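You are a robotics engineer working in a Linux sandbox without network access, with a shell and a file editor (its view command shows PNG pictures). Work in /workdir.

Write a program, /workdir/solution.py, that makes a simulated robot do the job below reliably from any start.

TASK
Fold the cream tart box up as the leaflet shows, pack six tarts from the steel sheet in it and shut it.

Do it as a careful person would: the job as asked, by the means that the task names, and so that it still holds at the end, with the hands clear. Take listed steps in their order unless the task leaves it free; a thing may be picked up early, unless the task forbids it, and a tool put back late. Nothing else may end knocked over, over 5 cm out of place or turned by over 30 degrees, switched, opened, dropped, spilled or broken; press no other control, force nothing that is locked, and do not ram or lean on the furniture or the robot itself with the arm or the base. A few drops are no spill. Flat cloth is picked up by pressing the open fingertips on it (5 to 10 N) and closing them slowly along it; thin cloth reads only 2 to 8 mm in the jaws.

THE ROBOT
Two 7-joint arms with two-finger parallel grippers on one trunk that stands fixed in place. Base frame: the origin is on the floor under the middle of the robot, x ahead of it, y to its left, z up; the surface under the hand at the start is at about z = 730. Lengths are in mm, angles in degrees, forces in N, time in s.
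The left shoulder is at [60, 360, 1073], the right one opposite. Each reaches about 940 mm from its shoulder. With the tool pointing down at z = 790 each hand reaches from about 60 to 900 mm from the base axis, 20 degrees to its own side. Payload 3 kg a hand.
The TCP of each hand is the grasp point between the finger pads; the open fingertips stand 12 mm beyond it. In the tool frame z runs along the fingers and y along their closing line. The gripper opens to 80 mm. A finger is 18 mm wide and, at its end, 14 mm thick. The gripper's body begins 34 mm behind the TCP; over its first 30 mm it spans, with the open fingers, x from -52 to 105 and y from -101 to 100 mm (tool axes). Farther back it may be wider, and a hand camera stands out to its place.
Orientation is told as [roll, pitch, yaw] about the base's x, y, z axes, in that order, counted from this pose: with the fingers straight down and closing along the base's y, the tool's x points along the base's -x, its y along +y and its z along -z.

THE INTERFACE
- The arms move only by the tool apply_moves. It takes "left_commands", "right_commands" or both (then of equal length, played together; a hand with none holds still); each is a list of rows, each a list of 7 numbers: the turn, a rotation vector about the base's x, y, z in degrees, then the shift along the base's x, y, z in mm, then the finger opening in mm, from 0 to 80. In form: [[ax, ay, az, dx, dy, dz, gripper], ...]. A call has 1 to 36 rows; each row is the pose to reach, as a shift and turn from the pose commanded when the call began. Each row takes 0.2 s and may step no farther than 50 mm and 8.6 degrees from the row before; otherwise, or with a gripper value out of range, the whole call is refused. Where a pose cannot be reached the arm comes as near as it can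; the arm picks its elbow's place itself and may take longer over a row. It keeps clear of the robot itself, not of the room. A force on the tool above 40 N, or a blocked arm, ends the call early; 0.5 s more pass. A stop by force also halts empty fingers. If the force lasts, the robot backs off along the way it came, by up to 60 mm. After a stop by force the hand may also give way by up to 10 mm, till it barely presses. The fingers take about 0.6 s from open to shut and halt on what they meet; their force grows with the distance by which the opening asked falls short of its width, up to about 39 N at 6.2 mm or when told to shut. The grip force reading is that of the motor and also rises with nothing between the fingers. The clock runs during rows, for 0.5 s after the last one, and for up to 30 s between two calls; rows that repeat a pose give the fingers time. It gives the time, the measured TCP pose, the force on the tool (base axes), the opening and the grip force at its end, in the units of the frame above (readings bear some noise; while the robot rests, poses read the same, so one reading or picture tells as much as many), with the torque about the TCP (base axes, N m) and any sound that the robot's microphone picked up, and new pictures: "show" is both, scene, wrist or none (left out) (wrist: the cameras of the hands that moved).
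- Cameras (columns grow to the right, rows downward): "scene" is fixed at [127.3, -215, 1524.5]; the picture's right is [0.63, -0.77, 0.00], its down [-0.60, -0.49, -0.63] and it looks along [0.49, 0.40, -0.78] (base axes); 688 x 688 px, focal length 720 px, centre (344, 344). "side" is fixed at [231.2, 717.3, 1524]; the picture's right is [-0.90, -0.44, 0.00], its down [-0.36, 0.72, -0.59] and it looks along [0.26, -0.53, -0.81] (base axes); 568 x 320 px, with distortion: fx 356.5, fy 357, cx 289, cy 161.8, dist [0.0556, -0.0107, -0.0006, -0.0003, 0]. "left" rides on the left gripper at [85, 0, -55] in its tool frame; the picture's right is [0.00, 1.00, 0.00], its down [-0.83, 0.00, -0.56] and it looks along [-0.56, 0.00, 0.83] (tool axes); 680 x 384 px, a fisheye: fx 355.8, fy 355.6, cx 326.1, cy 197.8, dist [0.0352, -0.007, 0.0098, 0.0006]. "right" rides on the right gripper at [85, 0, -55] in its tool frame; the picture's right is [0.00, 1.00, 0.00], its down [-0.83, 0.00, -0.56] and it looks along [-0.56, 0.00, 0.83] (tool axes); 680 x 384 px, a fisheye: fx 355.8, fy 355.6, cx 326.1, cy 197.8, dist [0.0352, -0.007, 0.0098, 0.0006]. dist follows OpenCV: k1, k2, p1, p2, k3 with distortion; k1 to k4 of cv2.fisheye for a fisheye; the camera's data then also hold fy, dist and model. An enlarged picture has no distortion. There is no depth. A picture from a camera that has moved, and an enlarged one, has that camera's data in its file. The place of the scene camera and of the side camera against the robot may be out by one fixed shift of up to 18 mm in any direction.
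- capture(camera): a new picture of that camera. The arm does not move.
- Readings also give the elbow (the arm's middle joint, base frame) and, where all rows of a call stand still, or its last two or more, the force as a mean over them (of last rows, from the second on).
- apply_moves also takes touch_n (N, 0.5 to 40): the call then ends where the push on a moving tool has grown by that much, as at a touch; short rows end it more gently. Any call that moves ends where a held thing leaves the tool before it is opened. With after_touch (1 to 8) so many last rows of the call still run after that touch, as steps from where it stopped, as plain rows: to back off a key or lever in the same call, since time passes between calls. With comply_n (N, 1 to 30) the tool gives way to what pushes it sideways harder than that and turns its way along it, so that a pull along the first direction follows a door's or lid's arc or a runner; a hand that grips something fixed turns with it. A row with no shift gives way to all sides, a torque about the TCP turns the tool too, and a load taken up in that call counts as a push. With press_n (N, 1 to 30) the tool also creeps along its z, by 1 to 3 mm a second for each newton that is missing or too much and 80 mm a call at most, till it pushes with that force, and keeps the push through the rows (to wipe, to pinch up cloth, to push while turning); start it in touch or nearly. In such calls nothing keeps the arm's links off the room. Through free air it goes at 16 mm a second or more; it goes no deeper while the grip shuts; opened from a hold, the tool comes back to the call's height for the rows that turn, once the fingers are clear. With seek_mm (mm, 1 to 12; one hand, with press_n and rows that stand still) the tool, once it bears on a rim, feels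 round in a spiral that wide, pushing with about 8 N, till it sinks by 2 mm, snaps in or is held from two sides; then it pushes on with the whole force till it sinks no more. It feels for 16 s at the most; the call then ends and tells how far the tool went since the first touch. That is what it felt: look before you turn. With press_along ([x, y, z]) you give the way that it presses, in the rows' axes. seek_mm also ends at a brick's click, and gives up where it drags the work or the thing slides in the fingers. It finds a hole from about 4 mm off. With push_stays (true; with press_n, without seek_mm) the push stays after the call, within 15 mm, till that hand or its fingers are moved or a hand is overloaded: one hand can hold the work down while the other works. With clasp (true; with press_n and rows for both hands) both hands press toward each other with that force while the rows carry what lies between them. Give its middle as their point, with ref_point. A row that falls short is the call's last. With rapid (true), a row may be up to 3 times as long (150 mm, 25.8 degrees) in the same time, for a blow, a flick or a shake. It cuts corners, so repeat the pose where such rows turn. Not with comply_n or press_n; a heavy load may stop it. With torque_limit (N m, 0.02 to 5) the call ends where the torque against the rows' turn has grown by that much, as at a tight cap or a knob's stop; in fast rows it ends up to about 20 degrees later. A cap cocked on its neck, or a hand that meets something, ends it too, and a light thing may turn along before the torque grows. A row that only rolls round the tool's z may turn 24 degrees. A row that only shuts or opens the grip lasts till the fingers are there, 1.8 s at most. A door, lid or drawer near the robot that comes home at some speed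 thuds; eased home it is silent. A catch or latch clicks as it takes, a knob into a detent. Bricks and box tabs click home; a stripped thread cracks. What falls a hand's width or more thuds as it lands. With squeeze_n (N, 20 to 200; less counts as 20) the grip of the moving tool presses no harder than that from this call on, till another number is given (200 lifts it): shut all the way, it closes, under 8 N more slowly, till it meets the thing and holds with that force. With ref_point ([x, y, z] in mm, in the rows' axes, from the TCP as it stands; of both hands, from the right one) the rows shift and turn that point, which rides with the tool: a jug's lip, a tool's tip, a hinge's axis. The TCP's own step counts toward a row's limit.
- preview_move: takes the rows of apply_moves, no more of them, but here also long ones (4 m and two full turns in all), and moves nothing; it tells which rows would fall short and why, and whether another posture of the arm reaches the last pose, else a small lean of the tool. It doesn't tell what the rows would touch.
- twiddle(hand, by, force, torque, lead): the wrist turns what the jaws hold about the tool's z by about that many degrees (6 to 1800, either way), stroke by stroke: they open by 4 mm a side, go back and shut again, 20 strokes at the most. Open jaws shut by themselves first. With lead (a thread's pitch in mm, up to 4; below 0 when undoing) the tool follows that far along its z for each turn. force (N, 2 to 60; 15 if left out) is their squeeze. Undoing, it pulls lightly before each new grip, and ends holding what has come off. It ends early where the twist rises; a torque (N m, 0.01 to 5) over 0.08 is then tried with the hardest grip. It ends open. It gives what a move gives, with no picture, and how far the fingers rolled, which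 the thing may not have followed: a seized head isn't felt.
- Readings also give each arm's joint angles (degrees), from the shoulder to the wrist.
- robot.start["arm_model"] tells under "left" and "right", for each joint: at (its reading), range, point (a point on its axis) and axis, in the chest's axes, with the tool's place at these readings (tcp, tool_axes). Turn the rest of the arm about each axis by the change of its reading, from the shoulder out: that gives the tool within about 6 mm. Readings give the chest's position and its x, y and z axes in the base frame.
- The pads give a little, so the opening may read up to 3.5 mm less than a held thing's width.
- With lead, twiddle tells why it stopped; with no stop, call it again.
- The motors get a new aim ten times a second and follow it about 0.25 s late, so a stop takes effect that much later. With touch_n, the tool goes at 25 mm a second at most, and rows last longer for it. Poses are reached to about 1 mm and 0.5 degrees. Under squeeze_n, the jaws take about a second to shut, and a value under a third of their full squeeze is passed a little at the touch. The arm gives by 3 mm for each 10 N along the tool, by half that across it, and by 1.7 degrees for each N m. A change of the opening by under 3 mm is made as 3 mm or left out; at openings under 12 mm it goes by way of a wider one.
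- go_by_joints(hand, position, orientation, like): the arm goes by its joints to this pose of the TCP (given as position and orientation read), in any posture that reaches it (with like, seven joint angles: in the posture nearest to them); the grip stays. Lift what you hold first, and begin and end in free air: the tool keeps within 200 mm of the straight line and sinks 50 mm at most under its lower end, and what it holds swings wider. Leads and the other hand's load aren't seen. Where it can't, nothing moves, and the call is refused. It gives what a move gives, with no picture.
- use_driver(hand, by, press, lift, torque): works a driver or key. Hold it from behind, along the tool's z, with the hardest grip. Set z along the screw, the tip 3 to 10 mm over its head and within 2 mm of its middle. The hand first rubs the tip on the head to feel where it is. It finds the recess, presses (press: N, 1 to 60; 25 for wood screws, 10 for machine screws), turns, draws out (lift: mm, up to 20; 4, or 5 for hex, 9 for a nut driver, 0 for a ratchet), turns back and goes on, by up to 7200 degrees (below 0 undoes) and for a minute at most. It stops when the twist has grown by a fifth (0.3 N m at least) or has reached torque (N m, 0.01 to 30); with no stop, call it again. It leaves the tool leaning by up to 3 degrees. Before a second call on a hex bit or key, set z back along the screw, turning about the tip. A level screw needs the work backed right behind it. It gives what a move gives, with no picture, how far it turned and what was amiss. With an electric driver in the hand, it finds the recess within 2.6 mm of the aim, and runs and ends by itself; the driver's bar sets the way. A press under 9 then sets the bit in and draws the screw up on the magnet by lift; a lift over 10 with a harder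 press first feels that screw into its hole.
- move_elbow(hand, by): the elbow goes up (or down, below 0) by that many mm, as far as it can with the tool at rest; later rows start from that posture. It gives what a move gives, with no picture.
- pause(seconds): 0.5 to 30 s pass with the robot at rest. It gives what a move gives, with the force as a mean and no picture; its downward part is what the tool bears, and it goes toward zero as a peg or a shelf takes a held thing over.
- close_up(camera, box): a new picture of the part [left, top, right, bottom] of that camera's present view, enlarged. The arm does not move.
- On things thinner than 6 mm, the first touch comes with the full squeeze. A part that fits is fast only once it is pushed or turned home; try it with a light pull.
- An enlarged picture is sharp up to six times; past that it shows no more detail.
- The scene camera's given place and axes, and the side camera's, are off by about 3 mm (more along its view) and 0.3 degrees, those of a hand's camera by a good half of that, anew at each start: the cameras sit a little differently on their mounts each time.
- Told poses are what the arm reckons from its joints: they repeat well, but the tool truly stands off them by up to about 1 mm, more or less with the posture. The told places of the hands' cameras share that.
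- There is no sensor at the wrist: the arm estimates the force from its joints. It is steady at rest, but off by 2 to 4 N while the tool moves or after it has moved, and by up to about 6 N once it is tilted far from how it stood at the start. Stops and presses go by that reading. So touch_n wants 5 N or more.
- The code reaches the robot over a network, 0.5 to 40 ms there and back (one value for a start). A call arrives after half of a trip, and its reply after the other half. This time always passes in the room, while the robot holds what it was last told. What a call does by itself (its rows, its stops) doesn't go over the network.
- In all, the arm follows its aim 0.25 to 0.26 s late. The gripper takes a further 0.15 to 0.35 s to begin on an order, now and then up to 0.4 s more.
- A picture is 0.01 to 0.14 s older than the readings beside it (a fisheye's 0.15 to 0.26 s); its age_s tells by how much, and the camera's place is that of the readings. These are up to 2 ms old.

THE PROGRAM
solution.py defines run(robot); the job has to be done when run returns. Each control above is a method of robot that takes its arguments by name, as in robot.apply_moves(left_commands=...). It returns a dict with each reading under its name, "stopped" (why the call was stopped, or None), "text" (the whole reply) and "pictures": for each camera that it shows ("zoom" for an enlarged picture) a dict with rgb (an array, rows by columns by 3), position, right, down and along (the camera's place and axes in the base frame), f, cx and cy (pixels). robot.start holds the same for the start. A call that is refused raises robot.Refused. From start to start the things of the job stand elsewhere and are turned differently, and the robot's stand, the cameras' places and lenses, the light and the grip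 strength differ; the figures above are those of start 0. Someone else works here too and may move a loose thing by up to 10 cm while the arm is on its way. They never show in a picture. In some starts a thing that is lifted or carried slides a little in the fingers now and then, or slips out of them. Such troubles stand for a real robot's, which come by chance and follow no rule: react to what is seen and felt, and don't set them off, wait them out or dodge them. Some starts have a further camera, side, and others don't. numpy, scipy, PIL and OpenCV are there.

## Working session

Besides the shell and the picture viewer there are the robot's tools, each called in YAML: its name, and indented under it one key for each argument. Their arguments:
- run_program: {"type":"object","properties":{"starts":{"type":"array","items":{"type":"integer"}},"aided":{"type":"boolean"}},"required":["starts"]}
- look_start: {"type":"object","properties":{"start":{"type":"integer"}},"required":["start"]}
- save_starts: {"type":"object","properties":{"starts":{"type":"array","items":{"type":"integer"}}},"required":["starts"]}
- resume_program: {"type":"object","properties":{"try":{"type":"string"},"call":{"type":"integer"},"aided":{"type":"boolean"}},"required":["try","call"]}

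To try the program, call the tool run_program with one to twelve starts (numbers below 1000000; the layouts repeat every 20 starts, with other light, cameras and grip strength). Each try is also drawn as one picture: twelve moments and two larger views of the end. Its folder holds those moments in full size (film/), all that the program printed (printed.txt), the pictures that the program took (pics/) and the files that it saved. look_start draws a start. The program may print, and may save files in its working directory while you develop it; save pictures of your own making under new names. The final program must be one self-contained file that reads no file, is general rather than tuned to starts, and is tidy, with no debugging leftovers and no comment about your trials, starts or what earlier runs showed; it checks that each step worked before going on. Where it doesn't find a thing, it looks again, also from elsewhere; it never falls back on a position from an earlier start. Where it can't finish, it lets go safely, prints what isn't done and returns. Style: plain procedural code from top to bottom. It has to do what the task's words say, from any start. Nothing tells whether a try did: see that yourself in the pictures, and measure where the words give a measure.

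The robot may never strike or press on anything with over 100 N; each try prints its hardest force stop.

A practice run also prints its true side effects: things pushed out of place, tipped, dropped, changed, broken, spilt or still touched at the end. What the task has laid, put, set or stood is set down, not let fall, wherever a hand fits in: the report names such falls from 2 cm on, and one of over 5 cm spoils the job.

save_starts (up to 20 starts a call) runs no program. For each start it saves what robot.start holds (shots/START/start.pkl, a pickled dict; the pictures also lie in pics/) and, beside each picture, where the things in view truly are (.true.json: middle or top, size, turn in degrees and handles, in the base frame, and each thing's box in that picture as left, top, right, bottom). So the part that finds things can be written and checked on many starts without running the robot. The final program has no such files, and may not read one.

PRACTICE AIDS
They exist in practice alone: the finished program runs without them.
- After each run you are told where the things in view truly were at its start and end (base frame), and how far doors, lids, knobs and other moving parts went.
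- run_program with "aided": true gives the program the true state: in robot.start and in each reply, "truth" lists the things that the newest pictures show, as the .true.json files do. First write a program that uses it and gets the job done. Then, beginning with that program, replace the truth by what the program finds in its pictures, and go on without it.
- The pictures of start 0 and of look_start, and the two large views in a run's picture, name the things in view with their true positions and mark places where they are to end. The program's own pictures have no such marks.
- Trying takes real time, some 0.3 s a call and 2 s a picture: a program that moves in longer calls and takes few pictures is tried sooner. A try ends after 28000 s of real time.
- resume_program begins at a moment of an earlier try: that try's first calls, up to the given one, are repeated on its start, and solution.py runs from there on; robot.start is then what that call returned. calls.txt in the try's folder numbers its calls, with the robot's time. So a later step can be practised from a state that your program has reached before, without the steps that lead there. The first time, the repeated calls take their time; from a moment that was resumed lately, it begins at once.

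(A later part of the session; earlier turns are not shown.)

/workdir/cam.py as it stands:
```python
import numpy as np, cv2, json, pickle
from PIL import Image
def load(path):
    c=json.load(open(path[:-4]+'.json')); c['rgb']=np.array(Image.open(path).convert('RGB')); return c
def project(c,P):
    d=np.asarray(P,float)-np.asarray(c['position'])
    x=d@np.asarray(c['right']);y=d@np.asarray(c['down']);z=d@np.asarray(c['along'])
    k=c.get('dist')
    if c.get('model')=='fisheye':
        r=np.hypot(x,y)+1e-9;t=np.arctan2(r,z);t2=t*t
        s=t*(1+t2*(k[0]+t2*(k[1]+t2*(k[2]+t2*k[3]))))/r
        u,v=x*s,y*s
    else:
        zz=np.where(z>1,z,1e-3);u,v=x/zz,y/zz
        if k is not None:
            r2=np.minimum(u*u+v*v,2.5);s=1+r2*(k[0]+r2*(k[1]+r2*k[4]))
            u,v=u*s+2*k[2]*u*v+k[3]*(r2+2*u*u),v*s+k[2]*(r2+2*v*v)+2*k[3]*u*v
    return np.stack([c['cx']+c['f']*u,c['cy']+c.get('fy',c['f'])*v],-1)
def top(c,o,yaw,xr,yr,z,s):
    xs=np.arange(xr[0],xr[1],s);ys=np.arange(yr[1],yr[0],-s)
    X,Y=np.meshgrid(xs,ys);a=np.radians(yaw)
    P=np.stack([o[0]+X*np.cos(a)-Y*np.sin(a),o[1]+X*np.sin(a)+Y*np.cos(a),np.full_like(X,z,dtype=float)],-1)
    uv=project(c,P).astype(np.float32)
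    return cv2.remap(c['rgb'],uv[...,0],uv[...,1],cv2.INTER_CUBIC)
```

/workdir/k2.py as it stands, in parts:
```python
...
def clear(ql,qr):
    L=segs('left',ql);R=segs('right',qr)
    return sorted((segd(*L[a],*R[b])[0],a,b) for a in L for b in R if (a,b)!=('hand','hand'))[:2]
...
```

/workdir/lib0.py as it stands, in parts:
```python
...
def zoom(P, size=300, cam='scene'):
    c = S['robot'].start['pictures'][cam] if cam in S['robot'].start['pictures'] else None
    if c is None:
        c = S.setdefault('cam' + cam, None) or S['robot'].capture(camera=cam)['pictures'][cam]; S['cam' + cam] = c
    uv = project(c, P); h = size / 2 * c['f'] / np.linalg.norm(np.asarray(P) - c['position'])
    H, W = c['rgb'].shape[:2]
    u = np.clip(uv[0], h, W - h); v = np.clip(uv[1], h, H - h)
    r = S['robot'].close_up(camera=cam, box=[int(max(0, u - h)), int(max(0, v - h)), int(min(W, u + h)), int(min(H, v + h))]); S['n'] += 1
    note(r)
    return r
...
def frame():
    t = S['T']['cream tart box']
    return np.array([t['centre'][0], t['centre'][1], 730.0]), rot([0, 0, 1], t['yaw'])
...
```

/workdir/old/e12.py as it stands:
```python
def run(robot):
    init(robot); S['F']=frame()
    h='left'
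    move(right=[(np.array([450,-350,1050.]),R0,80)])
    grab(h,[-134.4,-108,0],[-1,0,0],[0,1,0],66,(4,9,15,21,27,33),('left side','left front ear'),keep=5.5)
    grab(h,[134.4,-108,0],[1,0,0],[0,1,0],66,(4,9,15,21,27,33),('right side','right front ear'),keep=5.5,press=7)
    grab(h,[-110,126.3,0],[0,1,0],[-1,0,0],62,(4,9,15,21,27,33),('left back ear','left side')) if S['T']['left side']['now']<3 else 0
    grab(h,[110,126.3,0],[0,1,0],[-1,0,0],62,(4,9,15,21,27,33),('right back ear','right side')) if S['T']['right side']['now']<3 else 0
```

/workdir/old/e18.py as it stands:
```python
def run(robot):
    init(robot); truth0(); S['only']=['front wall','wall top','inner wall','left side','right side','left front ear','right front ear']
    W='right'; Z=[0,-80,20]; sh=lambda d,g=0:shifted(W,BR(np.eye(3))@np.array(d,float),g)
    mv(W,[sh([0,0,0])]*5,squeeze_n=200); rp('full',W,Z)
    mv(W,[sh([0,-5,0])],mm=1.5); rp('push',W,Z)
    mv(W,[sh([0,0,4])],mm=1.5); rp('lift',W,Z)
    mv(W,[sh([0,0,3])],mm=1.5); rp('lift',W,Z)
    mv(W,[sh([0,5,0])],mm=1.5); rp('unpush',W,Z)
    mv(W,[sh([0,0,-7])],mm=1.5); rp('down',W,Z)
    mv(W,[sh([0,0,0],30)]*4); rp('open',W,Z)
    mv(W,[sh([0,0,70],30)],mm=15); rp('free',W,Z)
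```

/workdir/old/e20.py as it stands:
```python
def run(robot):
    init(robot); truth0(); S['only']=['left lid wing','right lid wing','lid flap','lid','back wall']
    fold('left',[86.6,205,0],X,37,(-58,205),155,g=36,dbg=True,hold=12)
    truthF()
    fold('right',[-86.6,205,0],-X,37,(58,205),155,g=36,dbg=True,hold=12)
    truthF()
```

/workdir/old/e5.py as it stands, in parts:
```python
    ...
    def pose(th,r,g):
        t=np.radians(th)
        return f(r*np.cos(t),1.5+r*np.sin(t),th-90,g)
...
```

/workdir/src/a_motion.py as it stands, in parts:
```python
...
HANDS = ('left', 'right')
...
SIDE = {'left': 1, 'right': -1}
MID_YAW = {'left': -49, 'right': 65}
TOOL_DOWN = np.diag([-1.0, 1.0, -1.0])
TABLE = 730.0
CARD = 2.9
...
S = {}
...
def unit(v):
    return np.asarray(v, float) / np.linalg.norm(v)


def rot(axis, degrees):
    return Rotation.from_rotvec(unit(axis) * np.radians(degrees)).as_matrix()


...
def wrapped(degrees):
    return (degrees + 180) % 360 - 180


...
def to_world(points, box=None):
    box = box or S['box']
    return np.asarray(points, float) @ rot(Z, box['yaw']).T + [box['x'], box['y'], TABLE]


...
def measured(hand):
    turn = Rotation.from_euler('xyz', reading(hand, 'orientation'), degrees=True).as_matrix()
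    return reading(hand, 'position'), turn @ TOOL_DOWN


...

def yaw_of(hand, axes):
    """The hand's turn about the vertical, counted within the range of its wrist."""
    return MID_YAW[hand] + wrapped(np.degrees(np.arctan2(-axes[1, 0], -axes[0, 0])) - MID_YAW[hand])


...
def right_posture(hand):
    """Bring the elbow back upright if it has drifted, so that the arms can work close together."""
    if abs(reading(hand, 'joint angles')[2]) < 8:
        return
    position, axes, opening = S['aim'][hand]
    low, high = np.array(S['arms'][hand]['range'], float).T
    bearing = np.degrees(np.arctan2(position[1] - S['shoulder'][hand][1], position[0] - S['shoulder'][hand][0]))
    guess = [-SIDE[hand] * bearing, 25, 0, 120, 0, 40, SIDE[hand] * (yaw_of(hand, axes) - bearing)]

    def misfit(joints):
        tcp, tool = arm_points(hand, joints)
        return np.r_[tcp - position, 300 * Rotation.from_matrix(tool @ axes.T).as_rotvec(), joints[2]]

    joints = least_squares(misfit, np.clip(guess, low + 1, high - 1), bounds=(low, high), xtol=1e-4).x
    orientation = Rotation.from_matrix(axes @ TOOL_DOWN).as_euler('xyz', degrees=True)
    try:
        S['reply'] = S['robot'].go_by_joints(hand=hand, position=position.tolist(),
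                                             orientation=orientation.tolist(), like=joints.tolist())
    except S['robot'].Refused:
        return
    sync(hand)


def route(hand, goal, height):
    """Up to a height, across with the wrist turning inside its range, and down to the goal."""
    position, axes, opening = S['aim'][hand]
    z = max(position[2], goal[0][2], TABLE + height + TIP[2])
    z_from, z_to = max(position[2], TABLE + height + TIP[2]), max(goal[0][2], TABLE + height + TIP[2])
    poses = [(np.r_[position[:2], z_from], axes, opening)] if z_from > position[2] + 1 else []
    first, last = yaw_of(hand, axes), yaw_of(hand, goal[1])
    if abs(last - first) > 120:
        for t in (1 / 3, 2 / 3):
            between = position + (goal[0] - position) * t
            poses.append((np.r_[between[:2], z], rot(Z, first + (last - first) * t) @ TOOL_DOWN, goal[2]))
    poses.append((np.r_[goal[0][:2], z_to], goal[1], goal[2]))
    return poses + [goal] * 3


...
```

View /workdir/pics/m.png

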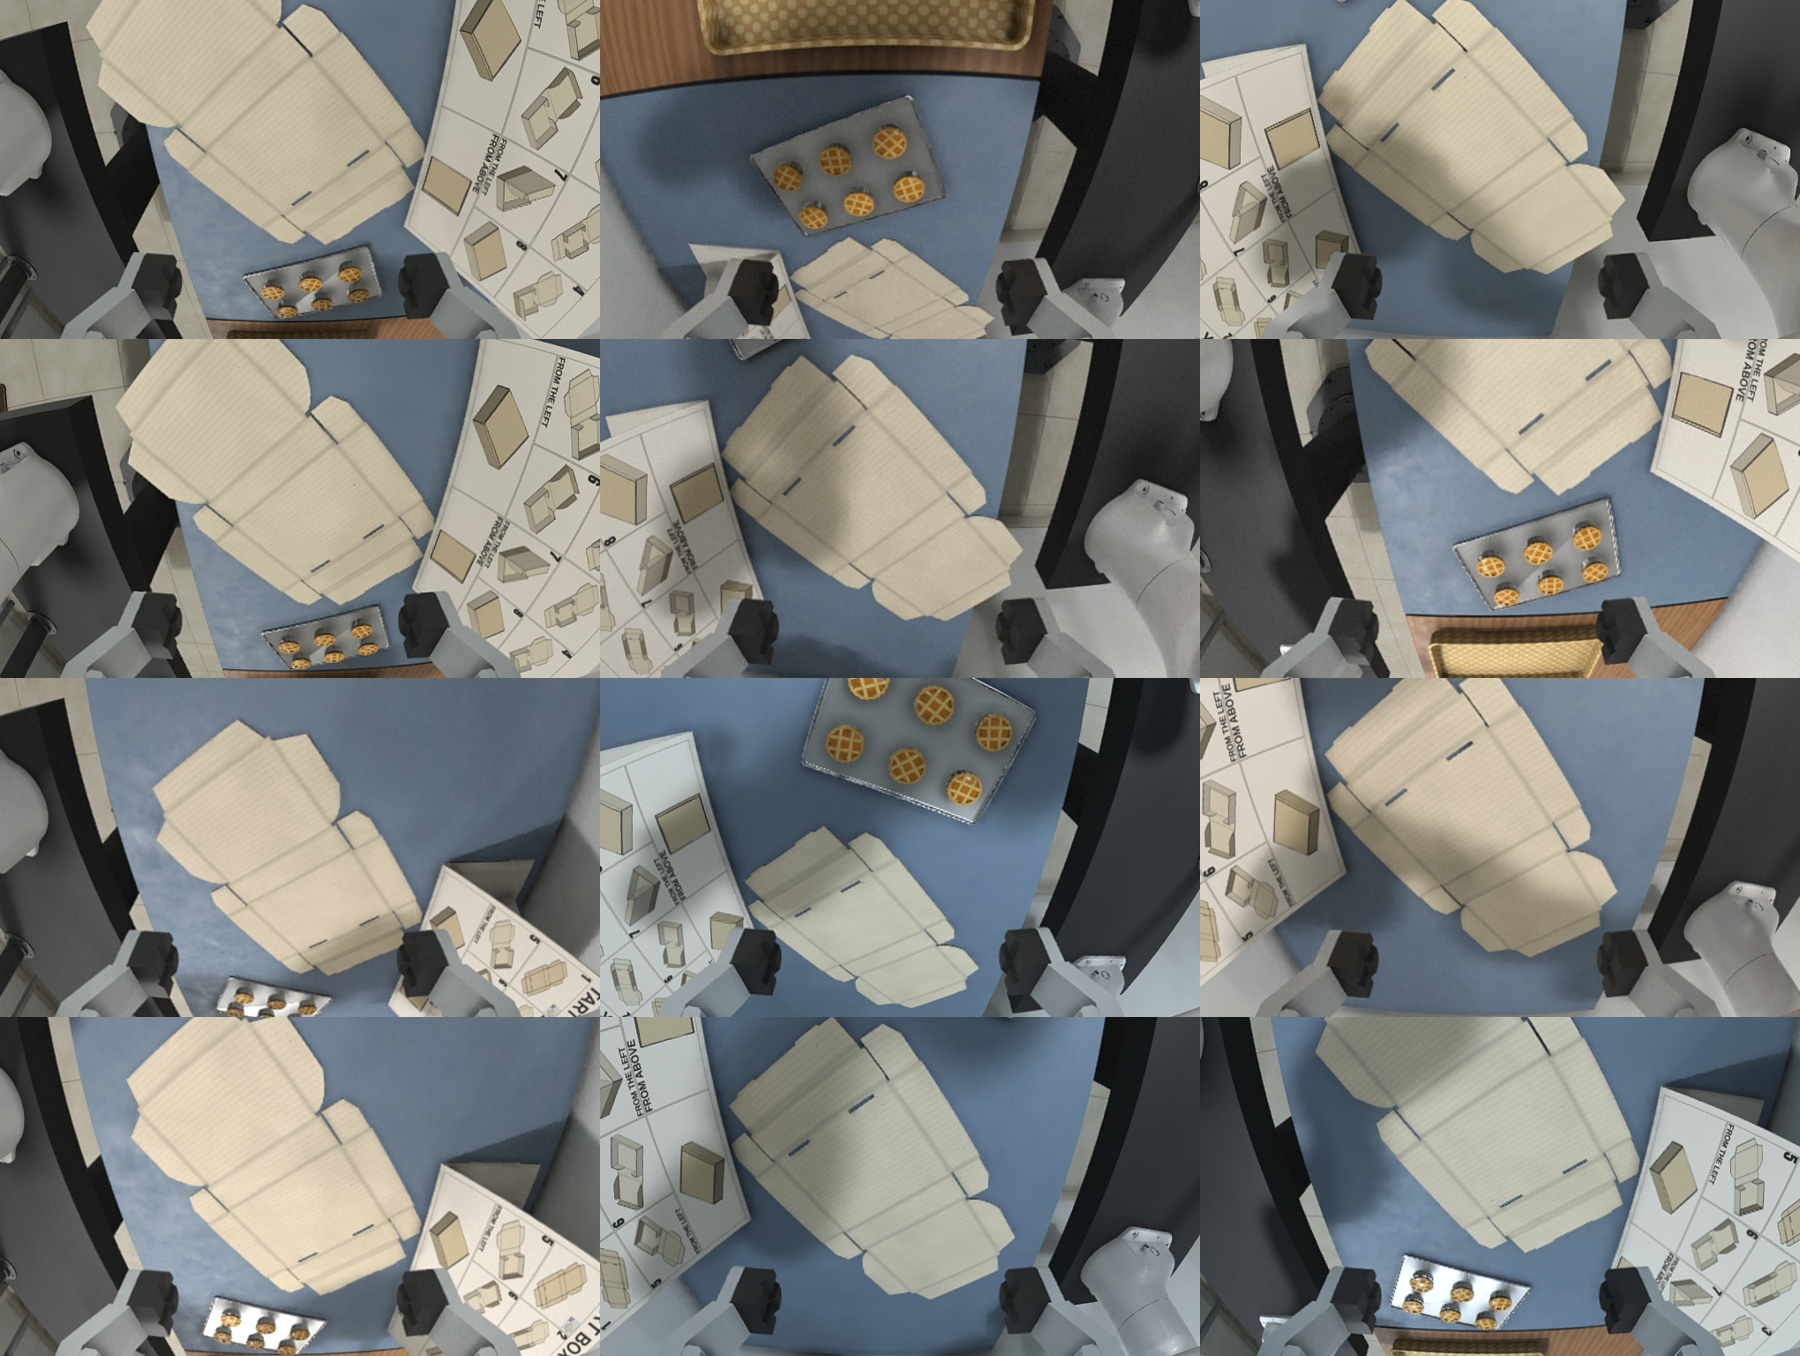

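```bash
cd /workdir; python3 - <<'E'
from cam import *
import glob
np.set_printoptions(precision=2,suppress=True,linewidth=220)
for s in range(20):
    T={}
    for f in glob.glob(f'shots/{s}/pics/*.true.json'):
        for t in json.load(open(f))['things']: T[t['name']]=t
    b=T['cream tart box']
    c=load(f'shots/{s}/pics/000_left.png')
    t=top(c,b['centre'],b['yaw'],(-125,125),(-60,60),733,2).reshape(-1,3).astype(float); t=t[t.min(1)>20]
    im=cv2.GaussianBlur(c['rgb'].astype(np.float32),(0,0),1).reshape(-1,3)+2
    w=np.log(im[:,0]/im[:,2]); g=np.log(im[:,1]**2/im[:,0]/im[:,2])/2
    ok=im.max(1)>35
    h,e=np.histogram(w[ok],np.arange(-1.2,-.15,.02)); m=e[np.argmax(np.convolve(h,np.ones(5),'same'))]+.01
    sel=ok&(abs(w-m)<.2)
    t+=2
    if len(t)<20: print(s,'mat',m); continue
    cw=np.log(t[:,0]/t[:,2]); cg=np.log(t[:,1]**2/t[:,0]/t[:,2])/2
    fin=c['rgb'][355:375,520:560].reshape(-1,3).mean(0)
    print(s,'mat',np.percentile(w[sel],[3,50,97]),'g %.3f'%np.median(g[sel]),'V',np.percentile(im[sel,2],[3,50,97]).round(),'card',np.percentile(cw,[3,50,97]),'g %.3f'%np.median(cg),'V',np.percentile(t[:,0],[3,50,97]).round(),'d %.2f'%(np.median(cw)-np.median(w[sel])),'finger %.2f'%np.log(fin[0]/fin[2]))
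E
```

```text
0 mat [-0.31 -0.28 -0.14] g 0.012 V [ 95. 134. 175.] card [0.15 0.16 0.17] g 0.037 V [220. 238. 246.] d 0.44 finger -0.02
1 mat [-0.26 -0.23 -0.1 ] g 0.032 V [ 82. 133. 171.] card [0.19 0.2  0.22] g 0.060 V [216. 237. 249.] d 0.43 finger 0.04
2 mat [-0.35 -0.33 -0.19] g 0.031 V [ 78. 113. 151.] card [0.11 0.12 0.13] g 0.054 V [194. 208. 214.] d 0.45 finger -0.06
3 mat [-0.33 -0.3  -0.2 ] g 0.005 V [ 68.  97. 132.] card [0.14 0.15 0.17] g 0.031 V [175. 194. 204.] d 0.45 finger -0.03
4 mat [-0.28 -0.26 -0.16] g -0.005 V [ 71. 127. 149.] card [0.19 0.2  0.21] g 0.024 V [191. 213. 222.] d 0.45 finger 0.02
5 mat -0.2499999999999991
6 mat [-0.32 -0.29 -0.21] g 0.042 V [ 68. 110. 138.] card [0.15 0.17 0.18] g 0.065 V [183. 202. 211.] d 0.46 finger -0.03
7 mat [-0.25 -0.22 -0.11] g 0.003 V [ 78. 103. 134.] card [0.2  0.22 0.24] g 0.029 V [188. 209. 221.] d 0.44 finger 0.06
8 mat [-0.31 -0.27 -0.17] g -0.003 V [ 79. 107. 164.] card [0.16 0.17 0.18] g 0.023 V [207. 227. 233.] d 0.44 finger -0.01
9 mat [-0.43 -0.4  -0.34] g 0.019 V [ 67. 113. 137.] card [0.06 0.07 0.08] g 0.044 V [155. 174. 182.] d 0.47 finger -0.09
10 mat [-0.24 -0.21 -0.1 ] g 0.008 V [ 78. 110. 141.] card [0.22 0.23 0.25] g 0.034 V [205. 223. 232.] d 0.44 finger 0.06
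11 mat [-0.21 -0.18 -0.08] g 0.006 V [ 69.  97. 138.] card [0.25 0.27 0.28] g 0.033 V [189. 206. 215.] d 0.45 finger 0.10
12 mat [-0.34 -0.3  -0.22] g 0.005 V [ 70. 110. 125.] card [0.15 0.16 0.17] g 0.031 V [163. 177. 185.] d 0.46 finger -0.02
13 mat [-0.2  -0.18 -0.11] g -0.000 V [ 50.  90. 112.] card [0.26 0.27 0.29] g 0.029 V [160. 177. 183.] d 0.45 finger 0.11
14 mat [-0.36 -0.33 -0.22] g 0.014 V [ 76. 121. 163.] card [0.11 0.13 0.14] g 0.038 V [199. 216. 224.] d 0.45 finger -0.07
15 mat [-0.26 -0.23 -0.16] g 0.005 V [ 48.  83. 107.] card [0.21 0.23 0.25] g 0.033 V [139. 154. 163.] d 0.46 finger 0.05
16 mat [-0.32 -0.3  -0.18] g 0.000 V [ 60.  86. 118.] card [0.15 0.16 0.17] g 0.027 V [150. 177. 184.] d 0.45 finger -0.03
17 mat [-0.3  -0.27 -0.16] g 0.038 V [ 67.  91. 127.] card [0.17 0.18 0.19] g 0.060 V [162. 188. 199.] d 0.45 finger 0.01
18 mat [-0.3  -0.27 -0.16] g 0.014 V [ 73. 108. 159.] card [0.16 0.17 0.18] g 0.039 V [192. 210. 219.] d 0.44 finger -0.02
19 mat [-0.22 -0.19 -0.11] g 0.019 V [ 73. 106. 152.] card [0.23 0.24 0.25] g 0.044 V [198. 217. 223.] d 0.43 finger 0.09
```

```bash
cd /workdir; python3 - <<'E'
from cam import *
c=load('shots/0/pics/000_left.png'); print(c['rgb'][100,600],c['rgb'][120,300],c['rgb'][100,48],c['rgb'][110,70],c['rgb'][280,300],c['rgb'][330,20])
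c=load('runs/063_start21/pics/003_right.png'); im=c['rgb'].astype(float)
import glob
W=[]
for f in ['runs/063_start21/pics/002_left.png','runs/063_start21/pics/003_right.png','runs/063_start33/pics/003_right.png']:
    c=load(f); im=cv2.GaussianBlur(c['rgb'].astype(np.float32),(0,0),.8)+3
    w=np.log(im[...,0]/im[...,2]); m=np.percentile(w,10); print(m,np.median(w[w<m+.12]))
    m=np.median(w[w<m+.12]); t=(w-m)/.45
    W.append(cv2.applyColorMap(np.clip((t+.25)*128,0,255).astype(np.uint8),cv2.COLORMAP_JET)[...,::-1])
Image.fromarray(np.vstack(W)).save('pics/m.png')
E
```

```text
[75 86 98] [244 234 209] [107 107 106] [188 122  41] [160 151 122] [154 118  87]
-0.18705326 -0.2202645
-0.28226778 -0.2740792
-0.39591953 -0.38718128
```

View /workdir/pics/m.png

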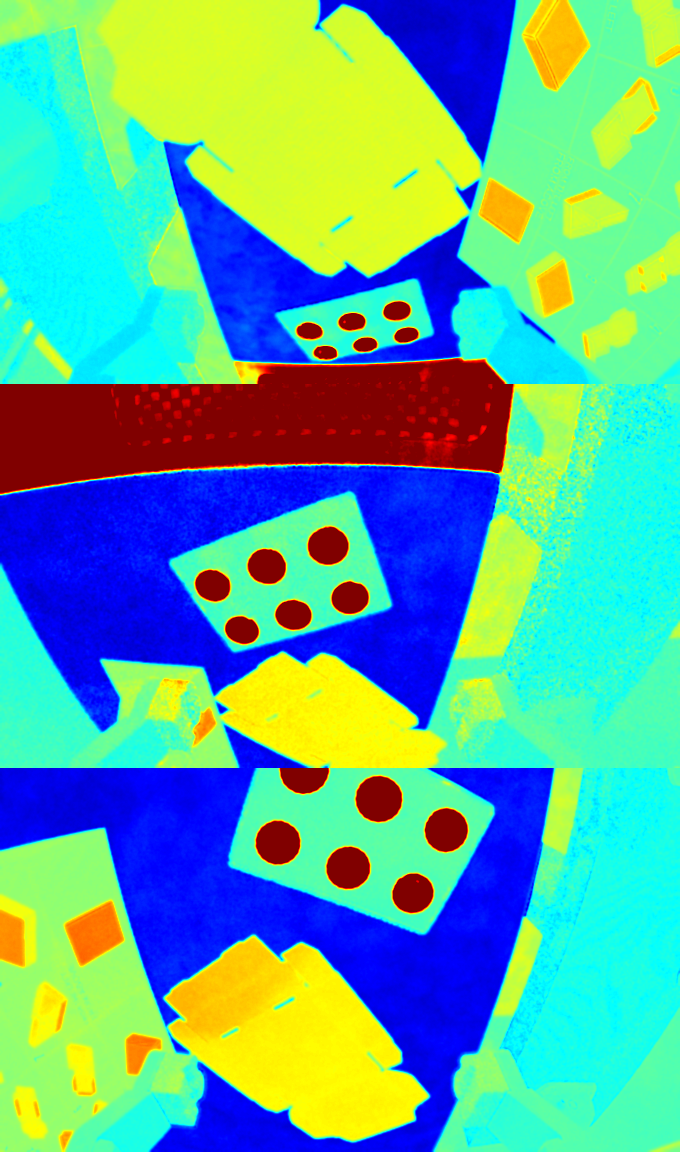

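```bash
cd /workdir; cat > src/b_vision.py <<'E'


# ---------------------------------------------------------------- the box as hinged panels

def band(half_width, y0, y1):
    return [(-half_width, y0), (half_width, y0), (half_width, y1), (-half_width, y1)]


def blank_panels():
    """Each panel of the flat blank: its parent, a point of its crease, the way out from it, its outline."""
    panels = {
        'base': (None, (0, 0), X, band(91.5, -76.5, 76.5)),
        'front wall': ('base', (0, -76.5), -Y, band(92.8, -121.7, -76.5)),
        'wall top': ('front wall', (0, -121.7), -Y, band(88.5, -128.4, -121.7)),
        'inner wall': ('wall top', (0, -128.4), -Y, band(88.5, -170.3, -128.4)),
        'back wall': ('base', (0, 76.5), Y, band(91.5, 76.5, 121.5)),
        'lid': ('back wall', (0, 121.5), Y, band(87.5, 121.5, 264.5)),
        'tuck': ('lid', (0, 264.5), Y, [(-82, 264.5), (82, 264.5), (70.5, 301), (-70.5, 301)]),
    }
    for hand, s in SIDE.items():
        def mirrored(outline):
            return [(s * x, y) for x, y in outline]
        side = hand + ' side'
        panels[side] = ('base', (s * 91.5, 0), s * X, mirrored([(91.5, -73.5), (136.5, -73.5), (136.5, 73.5), (91.5, 73.5)]))
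        panels[hand + ' back ear'] = (side, (0, 73.5), Y, mirrored(
            [(94.8, 73.5), (134.4, 73.5), (134.4, 106), (122, 126.3), (94.8, 126.3)]))
        panels[hand + ' front ear'] = (side, (0, -73.5), -Y, mirrored(
            [(94.8, -73.5), (134.4, -73.5), (134.4, -111), (122, -130.6), (94.8, -130.6)]))
        panels[hand + ' wing'] = ('lid', (s * 86.6, 0), s * X, mirrored(
            [(86.6, 127), (105, 138), (118, 153), (123.6, 168), (123.6, 243.5), (86.6, 257)]))
    return panels


PANELS = blank_panels()
SLABS = {name: np.array([(x, y, z) for z in (0, CARD) for x, y in panel[3]]) for name, panel in PANELS.items()}
PLACE = ['x', 'y', 'yaw']


def panel_frames(box):
    """For each panel, the turn and shift that take it from the flat blank into the base frame."""
    frames = {None: (rot(Z, box['yaw']), np.array([box['x'], box['y'], TABLE]))}
    for name, (parent, crease, out, _) in PANELS.items():
        turn, shift = frames[parent]
        if box.get(name):
            pivot = np.array([*crease, CARD / 2])
            fold = rot([out[1], -out[0], 0], box[name])
            turn, shift = turn @ fold, shift + turn @ (pivot - fold @ pivot)
        frames[name] = turn, shift
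    return frames


def panel_corners(box):
    frames = panel_frames(box)
    return {name: slab @ frames[name][0].T + frames[name][1] for name, slab in SLABS.items()}


# ---------------------------------------------------------------- pictures

FOCAL = 356.0
SIZE = (920, 520)
CENTRE = np.array(SIZE) / 2
CARD_WARMTH = 0.45


def straightened(picture):
    """A fisheye picture as a pinhole camera would take it, and where it has content."""
    u, v = np.meshgrid((np.arange(SIZE[0]) - CENTRE[0]) / FOCAL, (np.arange(SIZE[1]) - CENTRE[1]) / FOCAL)
    radius = np.hypot(u, v) + 1e-9
    angle = np.arctan(radius)
    scale = angle * np.polyval([*picture['dist'][3::-1], 1], angle ** 2) / radius
    column = (picture['cx'] + picture['f'] * u * scale).astype(np.float32)
    row = (picture['cy'] + picture['fy'] * v * scale).astype(np.float32)
    height, width = picture['rgb'].shape[:2]
    image = cv2.remap(picture['rgb'].astype(np.float32), column, row, cv2.INTER_LINEAR)
    return image, (column > 1) & (row > 1) & (column < width - 2) & (row < height - 2)


def view_of(hand, picture):
    """A picture as warmth: 0 on the mat, about 0.6 on grey, 1 on card and over 2 on pastry."""
    image, seen = straightened(picture)
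    red, _, blue = cv2.split(cv2.GaussianBlur(image, (0, 0), 0.7) + 3)
    ratio = np.log(red / blue)
    lit = np.sort(ratio[seen & (blue > 45)])
    bluest = lit[len(lit) // 50]
    level = float(np.median(lit[lit < bluest + 0.1]))
    if hand not in S['mat'] or level < S['mat'][hand] + 0.06:
        S['mat'][hand] = level
    level = S['mat'][hand]
    warmth = np.where(seen & (red + blue > 30), (ratio - level) / CARD_WARMTH, 0.6).astype(np.float32)
    return {'hand': hand, 'warmth': warmth, 'seen': seen, 'bright': red + blue,
            'blueness': blue - red * np.float32(np.exp(-level - CARD_WARMTH)),
            'mat': warmth < 0.3, 'card': (warmth > 0.85) & (warmth < 1.6),
            'position': np.array(picture['position'], float),
            'axes': np.array([picture['right'], picture['down'], picture['along']], float).T}


def snap(hand):
    return view_of(hand, S['robot'].capture(camera=hand)['pictures'][hand])


def camera(view, mount=None):
    """Place and axes of a view's camera, corrected for how it sits on its mount."""
    mount = S['mount'][view['hand']] if mount is None else mount
    return (view['position'] + view['axes'] @ mount[:3],
            view['axes'] @ Rotation.from_rotvec(np.radians(mount[3:6])).as_matrix())


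def project(place, points):
    local = (points - place[0]) @ place[1]
    return CENTRE + FOCAL * local[..., :2] / np.maximum(local[..., 2:], 15)


def sample(image, pixels, outside):
    pixels = np.clip(pixels, -9, 9999).astype(np.float32)
    return cv2.remap(image, pixels[..., 0], pixels[..., 1], cv2.INTER_LINEAR, borderValue=outside)


def filled(polygons, size):
    mask = np.zeros(size[::-1], np.uint8)
    for polygon in polygons:
        cv2.fillConvexPoly(mask, cv2.convexHull(np.round(polygon * 8).astype(np.int32)), 1, shift=3)
    return mask


# ---------------------------------------------------------------- fitting the box to pictures

def outline_points(view, box):
    """Points of the model's outer outline in a view: their panels, flat places, pixels and outward normals."""
    place = camera(view)
    pixels = {name: project(place, corners) for name, corners in panel_corners(box).items()}
    covered = filled(pixels.values(), SIZE).astype(np.float32)
    frames = panel_frames(box)
    owners, flat, spots, normals = [], [], [], []
    for index, (name, corners) in enumerate(pixels.items()):
        hull = cv2.convexHull(corners.astype(np.float32), returnPoints=False)[:, 0]
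        for i, j in zip(hull, np.roll(hull, -1)):
            along = corners[j] - corners[i]
            count = int(min(np.linalg.norm(along), 900) / 5)
            if count:
                points = SLABS[name][i] + (np.arange(count)[:, None] + 0.5) / count * (SLABS[name][j] - SLABS[name][i])
                normal = unit([along[1], -along[0]])
                owners += [index] * count
                flat.append(points)
                spots.append(project(place, points @ frames[name][0].T + frames[name][1]))
                normals += [normal * np.sign(normal @ (corners[i] - corners.mean(0)))] * count
    if not owners:
        return np.zeros(0, int), np.zeros((0, 3)), np.zeros((0, 2)), np.zeros((0, 2))
    flat, spots, normals = np.vstack(flat), np.vstack(spots), np.array(normals)
    beyond = spots[:, None] + normals[:, None] * np.array([2.0, 4.0, 6.0])[:, None]
    keep = (sample(covered, beyond, 1).max(1) < 0.5) & (sample(view['seen'].astype(np.float32), beyond, 0).min(1) > 0.9)
    return np.array(owners)[keep], flat[keep], spots[keep], normals[keep]


def edge_matches(view, box, reach):
    """For each outline point, the nearest place along its normal where card gives way to mat."""
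    owners, flat, spots, normals = outline_points(view, box)
    if not len(owners):
        return owners, flat, spots, normals
    steps = np.arange(-reach - 4, reach + 4.1, 0.5)
    pixels = spots[:, None] + normals[:, None] * steps[:, None]
    warmth, blueness = sample(view['warmth'], pixels, 0.6), sample(view['blueness'], pixels, 0)
    k = np.arange(8, len(steps) - 9)
    half = (blueness[:, k + 6] + blueness[:, k + 8]) / 4
    inside = np.maximum(warmth[:, k - 5], warmth[:, k - 8])
    crossing = ((blueness[:, k] < half) & (blueness[:, k + 1] >= half) & (inside > 0.8) & (inside < 1.7)
                & (warmth[:, k + 6] < 0.35) & (warmth[:, k + 8] < 0.3))
    best = np.where(crossing, abs(steps[k]), np.inf).argmin(1)
    rows = np.arange(len(best))
    low, high = blueness[rows, k[best]], blueness[rows, k[best] + 1]
    offset = steps[k[best]] + 0.5 * (half[rows, best] - low) / np.maximum(high - low, 1e-3)
    found = crossing[rows, best]
    return owners[found], flat[found], (spots + normals * offset[:, None])[found], normals[found]


def edge_errors(box, views, matches, mounts):
    frames = panel_frames(box)
    turns = np.array([frames[name][0] for name in PANELS])
    shifts = np.array([frames[name][1] for name in PANELS])
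    errors = []
    for view, (owners, flat, edges, normals) in zip(views, matches):
        mount = mounts[view['hand']]
        pixels = project(camera(view, mount), np.einsum('nij,nj->ni', turns[owners], flat) + shifts[owners])
        errors.append(((edges - pixels) * normals).sum(1) - mount[6])
    return np.concatenate(errors)


def fit(views, box, hinges=(), reaches=(16, 8, 4, 3)):
    """The box's place and the named hinge angles that suit the outlines best.

    Also gives the number of outline points that agree and how far the place may be off, in mm.
    """
    names = PLACE + list(hinges)
    first = np.array([box.get(name, 0.0) for name in names], float)
    leeway = np.array([15, 15, 8] + [12] * len(hinges), float)
    values = first
    for reach in reaches:
        matches = [edge_matches(view, {**box, **dict(zip(names, values))}, reach) for view in views]

        def misfit(v):
            return np.r_[edge_errors({**box, **dict(zip(names, v))}, views, matches, S['mount']), (v - first) / leeway]

        result = least_squares(misfit, values, loss='cauchy', f_scale=reach / 4, max_nfev=12)
        values = result.x
    spread = np.sqrt(np.diag(np.linalg.pinv(result.jac.T @ result.jac)))
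    agreeing = int((abs(result.fun[:-len(names)]) < 1.5).sum())
    return {**box, **dict(zip(names, values.tolist()))}, agreeing, float(np.linalg.norm(spread[:3] * [1, 1, 2.5]))


def calibrate(views, box):
    """Find the mounts of both hand cameras together with the place of the flat blank."""
    leeway = np.tile([2, 2, 2, 0.25, 0.25, 0.25, 1], 2)
    values = np.r_[[box[name] for name in PLACE], S['mount']['left'], S['mount']['right']]
    for reach in (8, 4, 3):
        matches = [edge_matches(view, box, reach) for view in views]

        def misfit(v):
            mounts = {'left': v[3:10], 'right': v[10:]}
            return np.r_[edge_errors(dict(zip(PLACE, v)), views, matches, mounts), 3 * v[3:] / leeway]

        values = least_squares(misfit, values, loss='soft_l1', f_scale=reach / 4, max_nfev=12).x
        box = dict(zip(PLACE, values.tolist()))
        S['mount'] = {'left': values[3:10], 'right': values[10:]}
    return box


# ---------------------------------------------------------------- the table from above

CELL = 4.0
GRID = np.stack(np.meshgrid(np.arange(100, 1100, CELL), np.arange(-480, 1000, CELL), indexing='ij'), -1)


def from_above(view, key, places=GRID, height=0.0, outside=0.0):
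    points = np.concatenate([places, np.full(places.shape[:-1] + (1,), TABLE + height)], -1)
    place = camera(view)
    ahead = (points - place[0]) @ place[1][:, 2] > 15
    return np.where(ahead, sample(view[key].astype(np.float32), project(place, points), outside), outside)


def correlate(image, kernel):
    return cv2.filter2D(image.astype(np.float32), -1, kernel.astype(np.float32), borderType=cv2.BORDER_CONSTANT)


def search(views, box, yaws):
    """The place where the box's shadow on the table covers most card and has most mat around it."""
    maps = [(from_above(view, 'card'), from_above(view, 'mat')) for view in views]
    best = (-np.inf, box)
    for yaw in yaws:
        corners = panel_corners({**box, 'yaw': yaw}).values()
        score = 0
        for view, (card, mat) in zip(views, maps):
            eye = camera(view)[0]
            shadows = [eye + (c - eye) * (eye[2] - TABLE) / np.maximum(eye[2] - c[:, 2:], 40) for c in corners]
            shape = filled([((s[:, :2] - [box['x'], box['y']]) / CELL + 90)[:, ::-1] for s in shadows], (181, 181))
            ring = cv2.dilate(shape, np.ones((7, 7), np.uint8)) - shape
            score = score + correlate(card, shape - 3.0 * ring) + correlate(mat, 3.0 * ring - 2.0 * shape)
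        if score.max() > best[0]:
            x, y = GRID[np.unravel_index(score.argmax(), score.shape)]
            best = score.max(), {**box, 'x': x, 'y': y, 'yaw': float(yaw)}
    return best[1]
E
python3 - <<'E'
import re
s=open('/workdir/src/a_motion.py').read()
s=s.replace("""def rot(axis, degrees):
    return Rotation.from_rotvec(unit(axis) * np.radians(degrees)).as_matrix()
""","""def rot(axis, degrees):
    return cv2.Rodrigues(unit(axis) * np.radians(degrees))[0]
""")
s=s.replace("""MID_YAW = {'left': -49, 'right': 65}
""","")
s=s.replace('''def yaw_of(hand, axes):
    """The hand's turn about the vertical, counted within the range of its wrist."""
    return MID_YAW[hand] + wrapped(np.degrees(np.arctan2(-axes[1, 0], -axes[0, 0])) - MID_YAW[hand])
''','''def bearing_of(hand, position):
    x, y, _ = position - S['shoulder'][hand]
    return np.degrees(np.arctan2(y, x))


def yaw_of(hand, pose):
    """The hand's turn about the vertical, counted within the range of its wrist."""
    middle = bearing_of(hand, pose[0]) - 45 * SIDE[hand]
    return middle + wrapped(np.degrees(np.arctan2(-pose[1][1, 0], -pose[1][0, 0])) - middle)
''')
s=s.replace("""    bearing = np.degrees(np.arctan2(position[1] - S['shoulder'][hand][1], position[0] - S['shoulder'][hand][0]))
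""","""    bearing = bearing_of(hand, position)
""").replace("(yaw_of(hand, axes) - bearing)","(yaw_of(hand, S['aim'][hand]) - bearing)").replace("yaw_of(hand, axes), yaw_of(hand, goal[1])","yaw_of(hand, S['aim'][hand]), yaw_of(hand, goal)")
open('/workdir/src/a_motion.py','w').write(s)
E
cat > off.py <<'E'
import glob,json,time,sys,os
import numpy as np
from PIL import Image
from cam import load
np.set_printoptions(precision=2,suppress=True,linewidth=220)
for f in sorted(glob.glob('/workdir/src/[a-e]_*.py')): exec(compile(open(f).read(),f,'exec'))
def reset():
    S.clear(); S.update(mat={},mount={h:np.zeros(7) for h in HANDS},shoulder={'left':np.array([60,360,1073.]),'right':np.array([60,-360,1073.])})
def views_in(d):
    out=[]
    for f in sorted(glob.glob(d+'/pics/*.png'),key=lambda f:int(os.path.basename(f).split('_')[0])):
        h=os.path.basename(f)[:-4].split('_')[1]
        if h in HANDS:
            c=load(f); v=view_of(h,c); v['file']=f; v['pic']=c; out.append(v)
    return out
def draw(v,box,reach=4):
    im=straightened(v['pic'])[0].astype(np.uint8).copy()
    for p in outline_points(v,box)[2]: cv2.circle(im,tuple(int(round(x)) for x in p),1,(255,0,0),-1)
    for p in edge_matches(v,box,reach)[2]: cv2.circle(im,tuple(int(round(x)) for x in p),1,(0,255,0),-1)
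    return im
def sheet(ims,cols,name='pics/m.png',scale=1):
    ims=[cv2.resize(i,None,fx=scale,fy=scale,interpolation=cv2.INTER_AREA) for i in ims]
    ims+=[ims[0]*0]*(-len(ims)%cols)
    Image.fromarray(np.vstack([np.hstack(ims[i:i+cols]) for i in range(0,len(ims),cols)])).save(name)
E
cat > t1.py <<'E'
exec(open('off.py').read())
acc=[]
for s in (20,21,24,25,27,33):
    reset(); V=views_in(f'runs/063_start{s}'); t=time.time()
    b=search(V[:4],{'x':500,'y':200,'yaw':0},np.arange(-180,180,5)); t1=time.time()-t
    b,n,sp=fit(V,b); t2=time.time()-t
    b2=calibrate(V,b)
    T=[t for t in json.load(open(f'runs/063_start{s}/snap0.json'))['truth'] if t['name']=='cream tart box'][0]
    print(s,'%.1f %.1f'%(t1,t2),np.array(list(b.values())),n,'%.2f'%sp,np.array(list(b2.values())),T['centre'],T['yaw']); print('  ',S['mount']['left'],S['mount']['right'])
    print('  ',[tuple((np.array(list(fit([v],b2,reaches=(3,3))[0].values()))-list(b2.values())).round(1).tolist()) for v in V])
    xs=np.arange(-150,150,.25); ys=np.arange(315,-185,-.25); P=to_world(np.stack([*np.meshgrid(xs,ys),np.zeros((len(ys),len(xs)))],-1),b2)[...,:2]
    for v in V:
        w=from_above(v,'warmth',P,2.0,np.nan); w[from_above(v,'seen',P,2.0)<1]=np.nan
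        d=np.linalg.norm(P-v['position'][:2],axis=-1); w[d>220]=np.nan; acc.append(w[::2,::2].astype(np.float16))
m=np.nanmedian(np.array(acc,np.float32),0); np.save('pics/blank.npy',m)
E
python3 t1.py 2>&1 | grep -v Warn
```

```text
20 2.1 2.2 [541.3  281.28 -22.4 ] 548 0.27 [540.86 283.48 -22.25] [540.0, 284.0, 731.0] -22.0
   [-0.5   2.62  5.98  0.    0.04  0.06 -0.09] [ 0.13  2.45 -0.79 -0.03  0.23 -0.05  0.29]
   [(0.5, 0.7, -0.1), (0.1, 0.2, -0.0), (-0.1, -0.2, 0.0), (0.1, -0.4, -0.1), (-0.1, -0.3, -0.1), (0.0, 0.3, 0.0), (-0.1, 0.0, -0.0), (-1.9, -4.5, 0.0)]
21 2.7 2.8 [487.9  308.    42.41] 614 0.22 [488.1  307.74  42.6 ] [488.0, 308.0, 731.0] 43.0
   [ 0.01  0.53 -1.52 -0.05  0.09 -0.23 -0.08] [ 0.29 -2.08 -1.15 -0.02  0.32 -0.11  0.35]
   [(0.4, 0.2, 0.1), (-0.1, -0.1, 0.1), (-0.4, 0.3, -0.1), (-0.3, 0.1, -0.1), (-0.4, 0.4, -0.0), (-0.7, 0.8, -0.1), (0.0, -0.3, 0.0), (0.0, -0.3, 0.1)]
24 2.8 2.9 [410.91 181.4    8.57] 485 0.21 [412.44 182.64   8.53] [412.0, 183.0, 731.0] 9.0
   [-1.03  0.9   3.18 -0.19  0.06 -0.09  0.39] [-1.89  2.12  0.1   0.12 -0.03 -0.03  0.35]
   [(0.3, -0.1, 0.1), (2.3, 2.1, -1.2), (-0.1, 0.4, -0.1), (-0.7, 0.0, -0.0), (-0.1, 0.4, -0.0), (-0.4, 0.9, -0.0), (-0.1, -0.3, -0.0), (-0.0, -1.5, -0.1)]
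25 2.7 2.9 [410.78 173.5   -1.74] 992 0.16 [411.24 173.92  -1.68] [411.0, 174.0, 731.0] -2.0
   [ 0.17  2.02  0.16  0.04  0.01 -0.1   0.14] [-0.14 -0.07 -0.27 -0.06  0.16  0.17  0.32]
   [(0.4, -0.1, 0.0), (0.2, 0.3, -0.2), (0.4, 0.5, 0.0), (0.0, -0.4, -0.1), (-0.2, 0.1, -0.0), (-0.2, 0.3, 0.1), (-0.1, -0.0, -0.0), (0.0, -0.4, 0.1)]
27 2.7 2.9 [440.64 115.86  16.81] 473 0.20 [441.08 116.95  16.61] [440.0, 117.0, 731.0] 17.0
   [ 2.95 -1.67  1.69  0.04 -0.2  -0.04 -0.09] [-0.09  2.41 -1.67  0.11 -0.07  0.16  0.26]
   [(0.3, -0.3, 0.0), (0.5, -0.3, -0.1), (0.2, 0.3, -0.0), (-0.4, 0.2, 0.1), (-0.3, 0.3, -0.2), (-0.3, 0.4, -0.0), (-0.2, 0.0, 0.1), (1.1, -1.3, 0.1)]
33 2.8 3.0 [537.88 151.03  34.36] 901 0.16 [537.72 152.73  34.51] [538.0, 154.0, 731.0] 34.0
   [ 1.68  0.54 -0.3  -0.16  0.01 -0.1   0.22] [-0.31  2.12 -0.87 -0.04  0.09 -0.14  0.26]
   [(0.3, -0.4, -0.0), (0.2, -0.2, 0.1), (-0.3, 0.1, -0.0), (-0.4, 0.1, 0.0), (-0.4, 0.2, -0.0), (0.0, 0.1, -0.0), (-0.0, 0.0, 0.0), (-0.1, 0.5, 0.1)]
```

```bash
cd /workdir; cat > t2.py <<'E'
exec(open('off.py').read())
m=np.nan_to_num(np.load('pics/blank.npy')); m=(m+m[:,::-1])/2 if 0 else m
k=3
im=cv2.resize(np.clip(m*200,0,255).astype(np.uint8),None,fx=k/2,fy=k/2,interpolation=cv2.INTER_CUBIC); im=cv2.cvtColor(im,cv2.COLOR_GRAY2RGB)
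for n,p in PANELS.items():
    q=np.array([((x+150)*k,(315-y)*k) for x,y in p[3]]); cv2.polylines(im,[np.round(q*8).astype(np.int32)],True,(255,0,0),1,cv2.LINE_AA,3)
Image.fromarray(im).save('pics/m.png')
# residuals per model edge
import collections
R=collections.defaultdict(list)
for s in (21,24,25,27,33):
    reset(); V=views_in(f'runs/063_start{s}')
    T=[t for t in json.load(open(f'runs/063_start{s}/snap0.json'))['truth'] if t['name']=='cream tart box'][0]
    b=fit(V,dict(x=T['centre'][0],y=T['centre'][1],yaw=T['yaw']))[0]; b=calibrate(V,b)
    for v in V[:-1]:
        mt=edge_matches(v,b,8); e=edge_errors(b,[v],[mt],S['mount']); P=to_world(mt[1],b)
        nrm=(mt[3][:,:1]*v['axes'][:,0]+mt[3][:,1:]*v['axes'][:,1])
        for o,f,ee,p,n in zip(mt[0],mt[1],e,P,mt[3]):
            J=np.array([project(camera(v),p+d)-project(camera(v),p) for d in (X,Y)]); g=np.linalg.norm(J@n)
            R[(list(PANELS)[o].replace('left ','').replace('right ',''),int(round(abs(f[0])/10)*10),int(round(f[1]/10)*10))].append(ee/g)
last=None
for k in sorted(R):
    if len(R[k])>5:
        if k[0]!=last: print('\n'+k[0],end=': '); last=k[0]
        print('(%d,%d)%+.1f'%(k[1],k[2],np.median(R[k])),end=' ')
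E
python3 t2.py
```

```text
back ear: (100,130)-0.3 (110,130)-0.2 (120,120)+1.5 (120,130)-0.1 (130,80)+0.1 (130,90)+0.1 (130,100)-0.1 (130,110)+0.5 (130,120)+1.3 
front ear: (90,-130)-0.6 (100,-130)-0.0 (110,-130)+0.1 (120,-130)+0.3 (130,-130)+1.1 (130,-120)+0.8 (130,-110)+0.1 (130,-100)+0.1 (130,-90)+0.1 (130,-80)+0.1 
front wall: (90,-120)-0.5 
inner wall: (0,-170)-0.2 (10,-170)-0.1 (20,-170)-0.1 (30,-170)+0.2 (40,-170)+2.7 (50,-170)+2.9 (60,-170)+2.7 (70,-170)+0.3 (80,-170)-0.1 (90,-170)-2.6 (90,-160)-1.9 (90,-150)-1.2 (90,-140)-0.6 (90,-130)-0.1 
lid: (80,260)+0.5 (90,260)+0.3 
side: (140,-70)-0.3 (140,-60)-0.1 (140,-50)-0.2 (140,-40)-0.1 (140,-30)-0.2 (140,-20)-0.2 (140,-10)-0.2 (140,0)-0.2 (140,10)-0.1 (140,20)-0.1 (140,30)-0.2 (140,40)-0.1 (140,50)-0.2 (140,60)-0.1 (140,70)-0.2 
tuck: (0,300)+0.3 (10,300)+0.2 (20,300)+0.3 (30,300)+0.2 (40,300)+0.3 (50,300)+0.2 (60,300)+0.1 (70,290)-0.0 (70,300)+0.1 (80,270)+0.2 (80,280)+0.2 
wall top: (90,-130)+0.4 
wing: (90,130)-0.0 (90,250)+1.1 (90,260)+1.4 (100,130)+0.7 (100,140)+0.1 (100,250)+1.1 (110,140)-0.7 (110,150)-1.2 (110,250)+0.7 (120,150)-1.9 (120,160)-1.5 (120,170)-0.1 (120,180)+0.1 (120,190)+0.1 (120,200)+0.1 (120,210)+0.1 (120,220)+0.0 (120,230)+0.1 (120,240)+0.1 (120,250)+0.4 
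```

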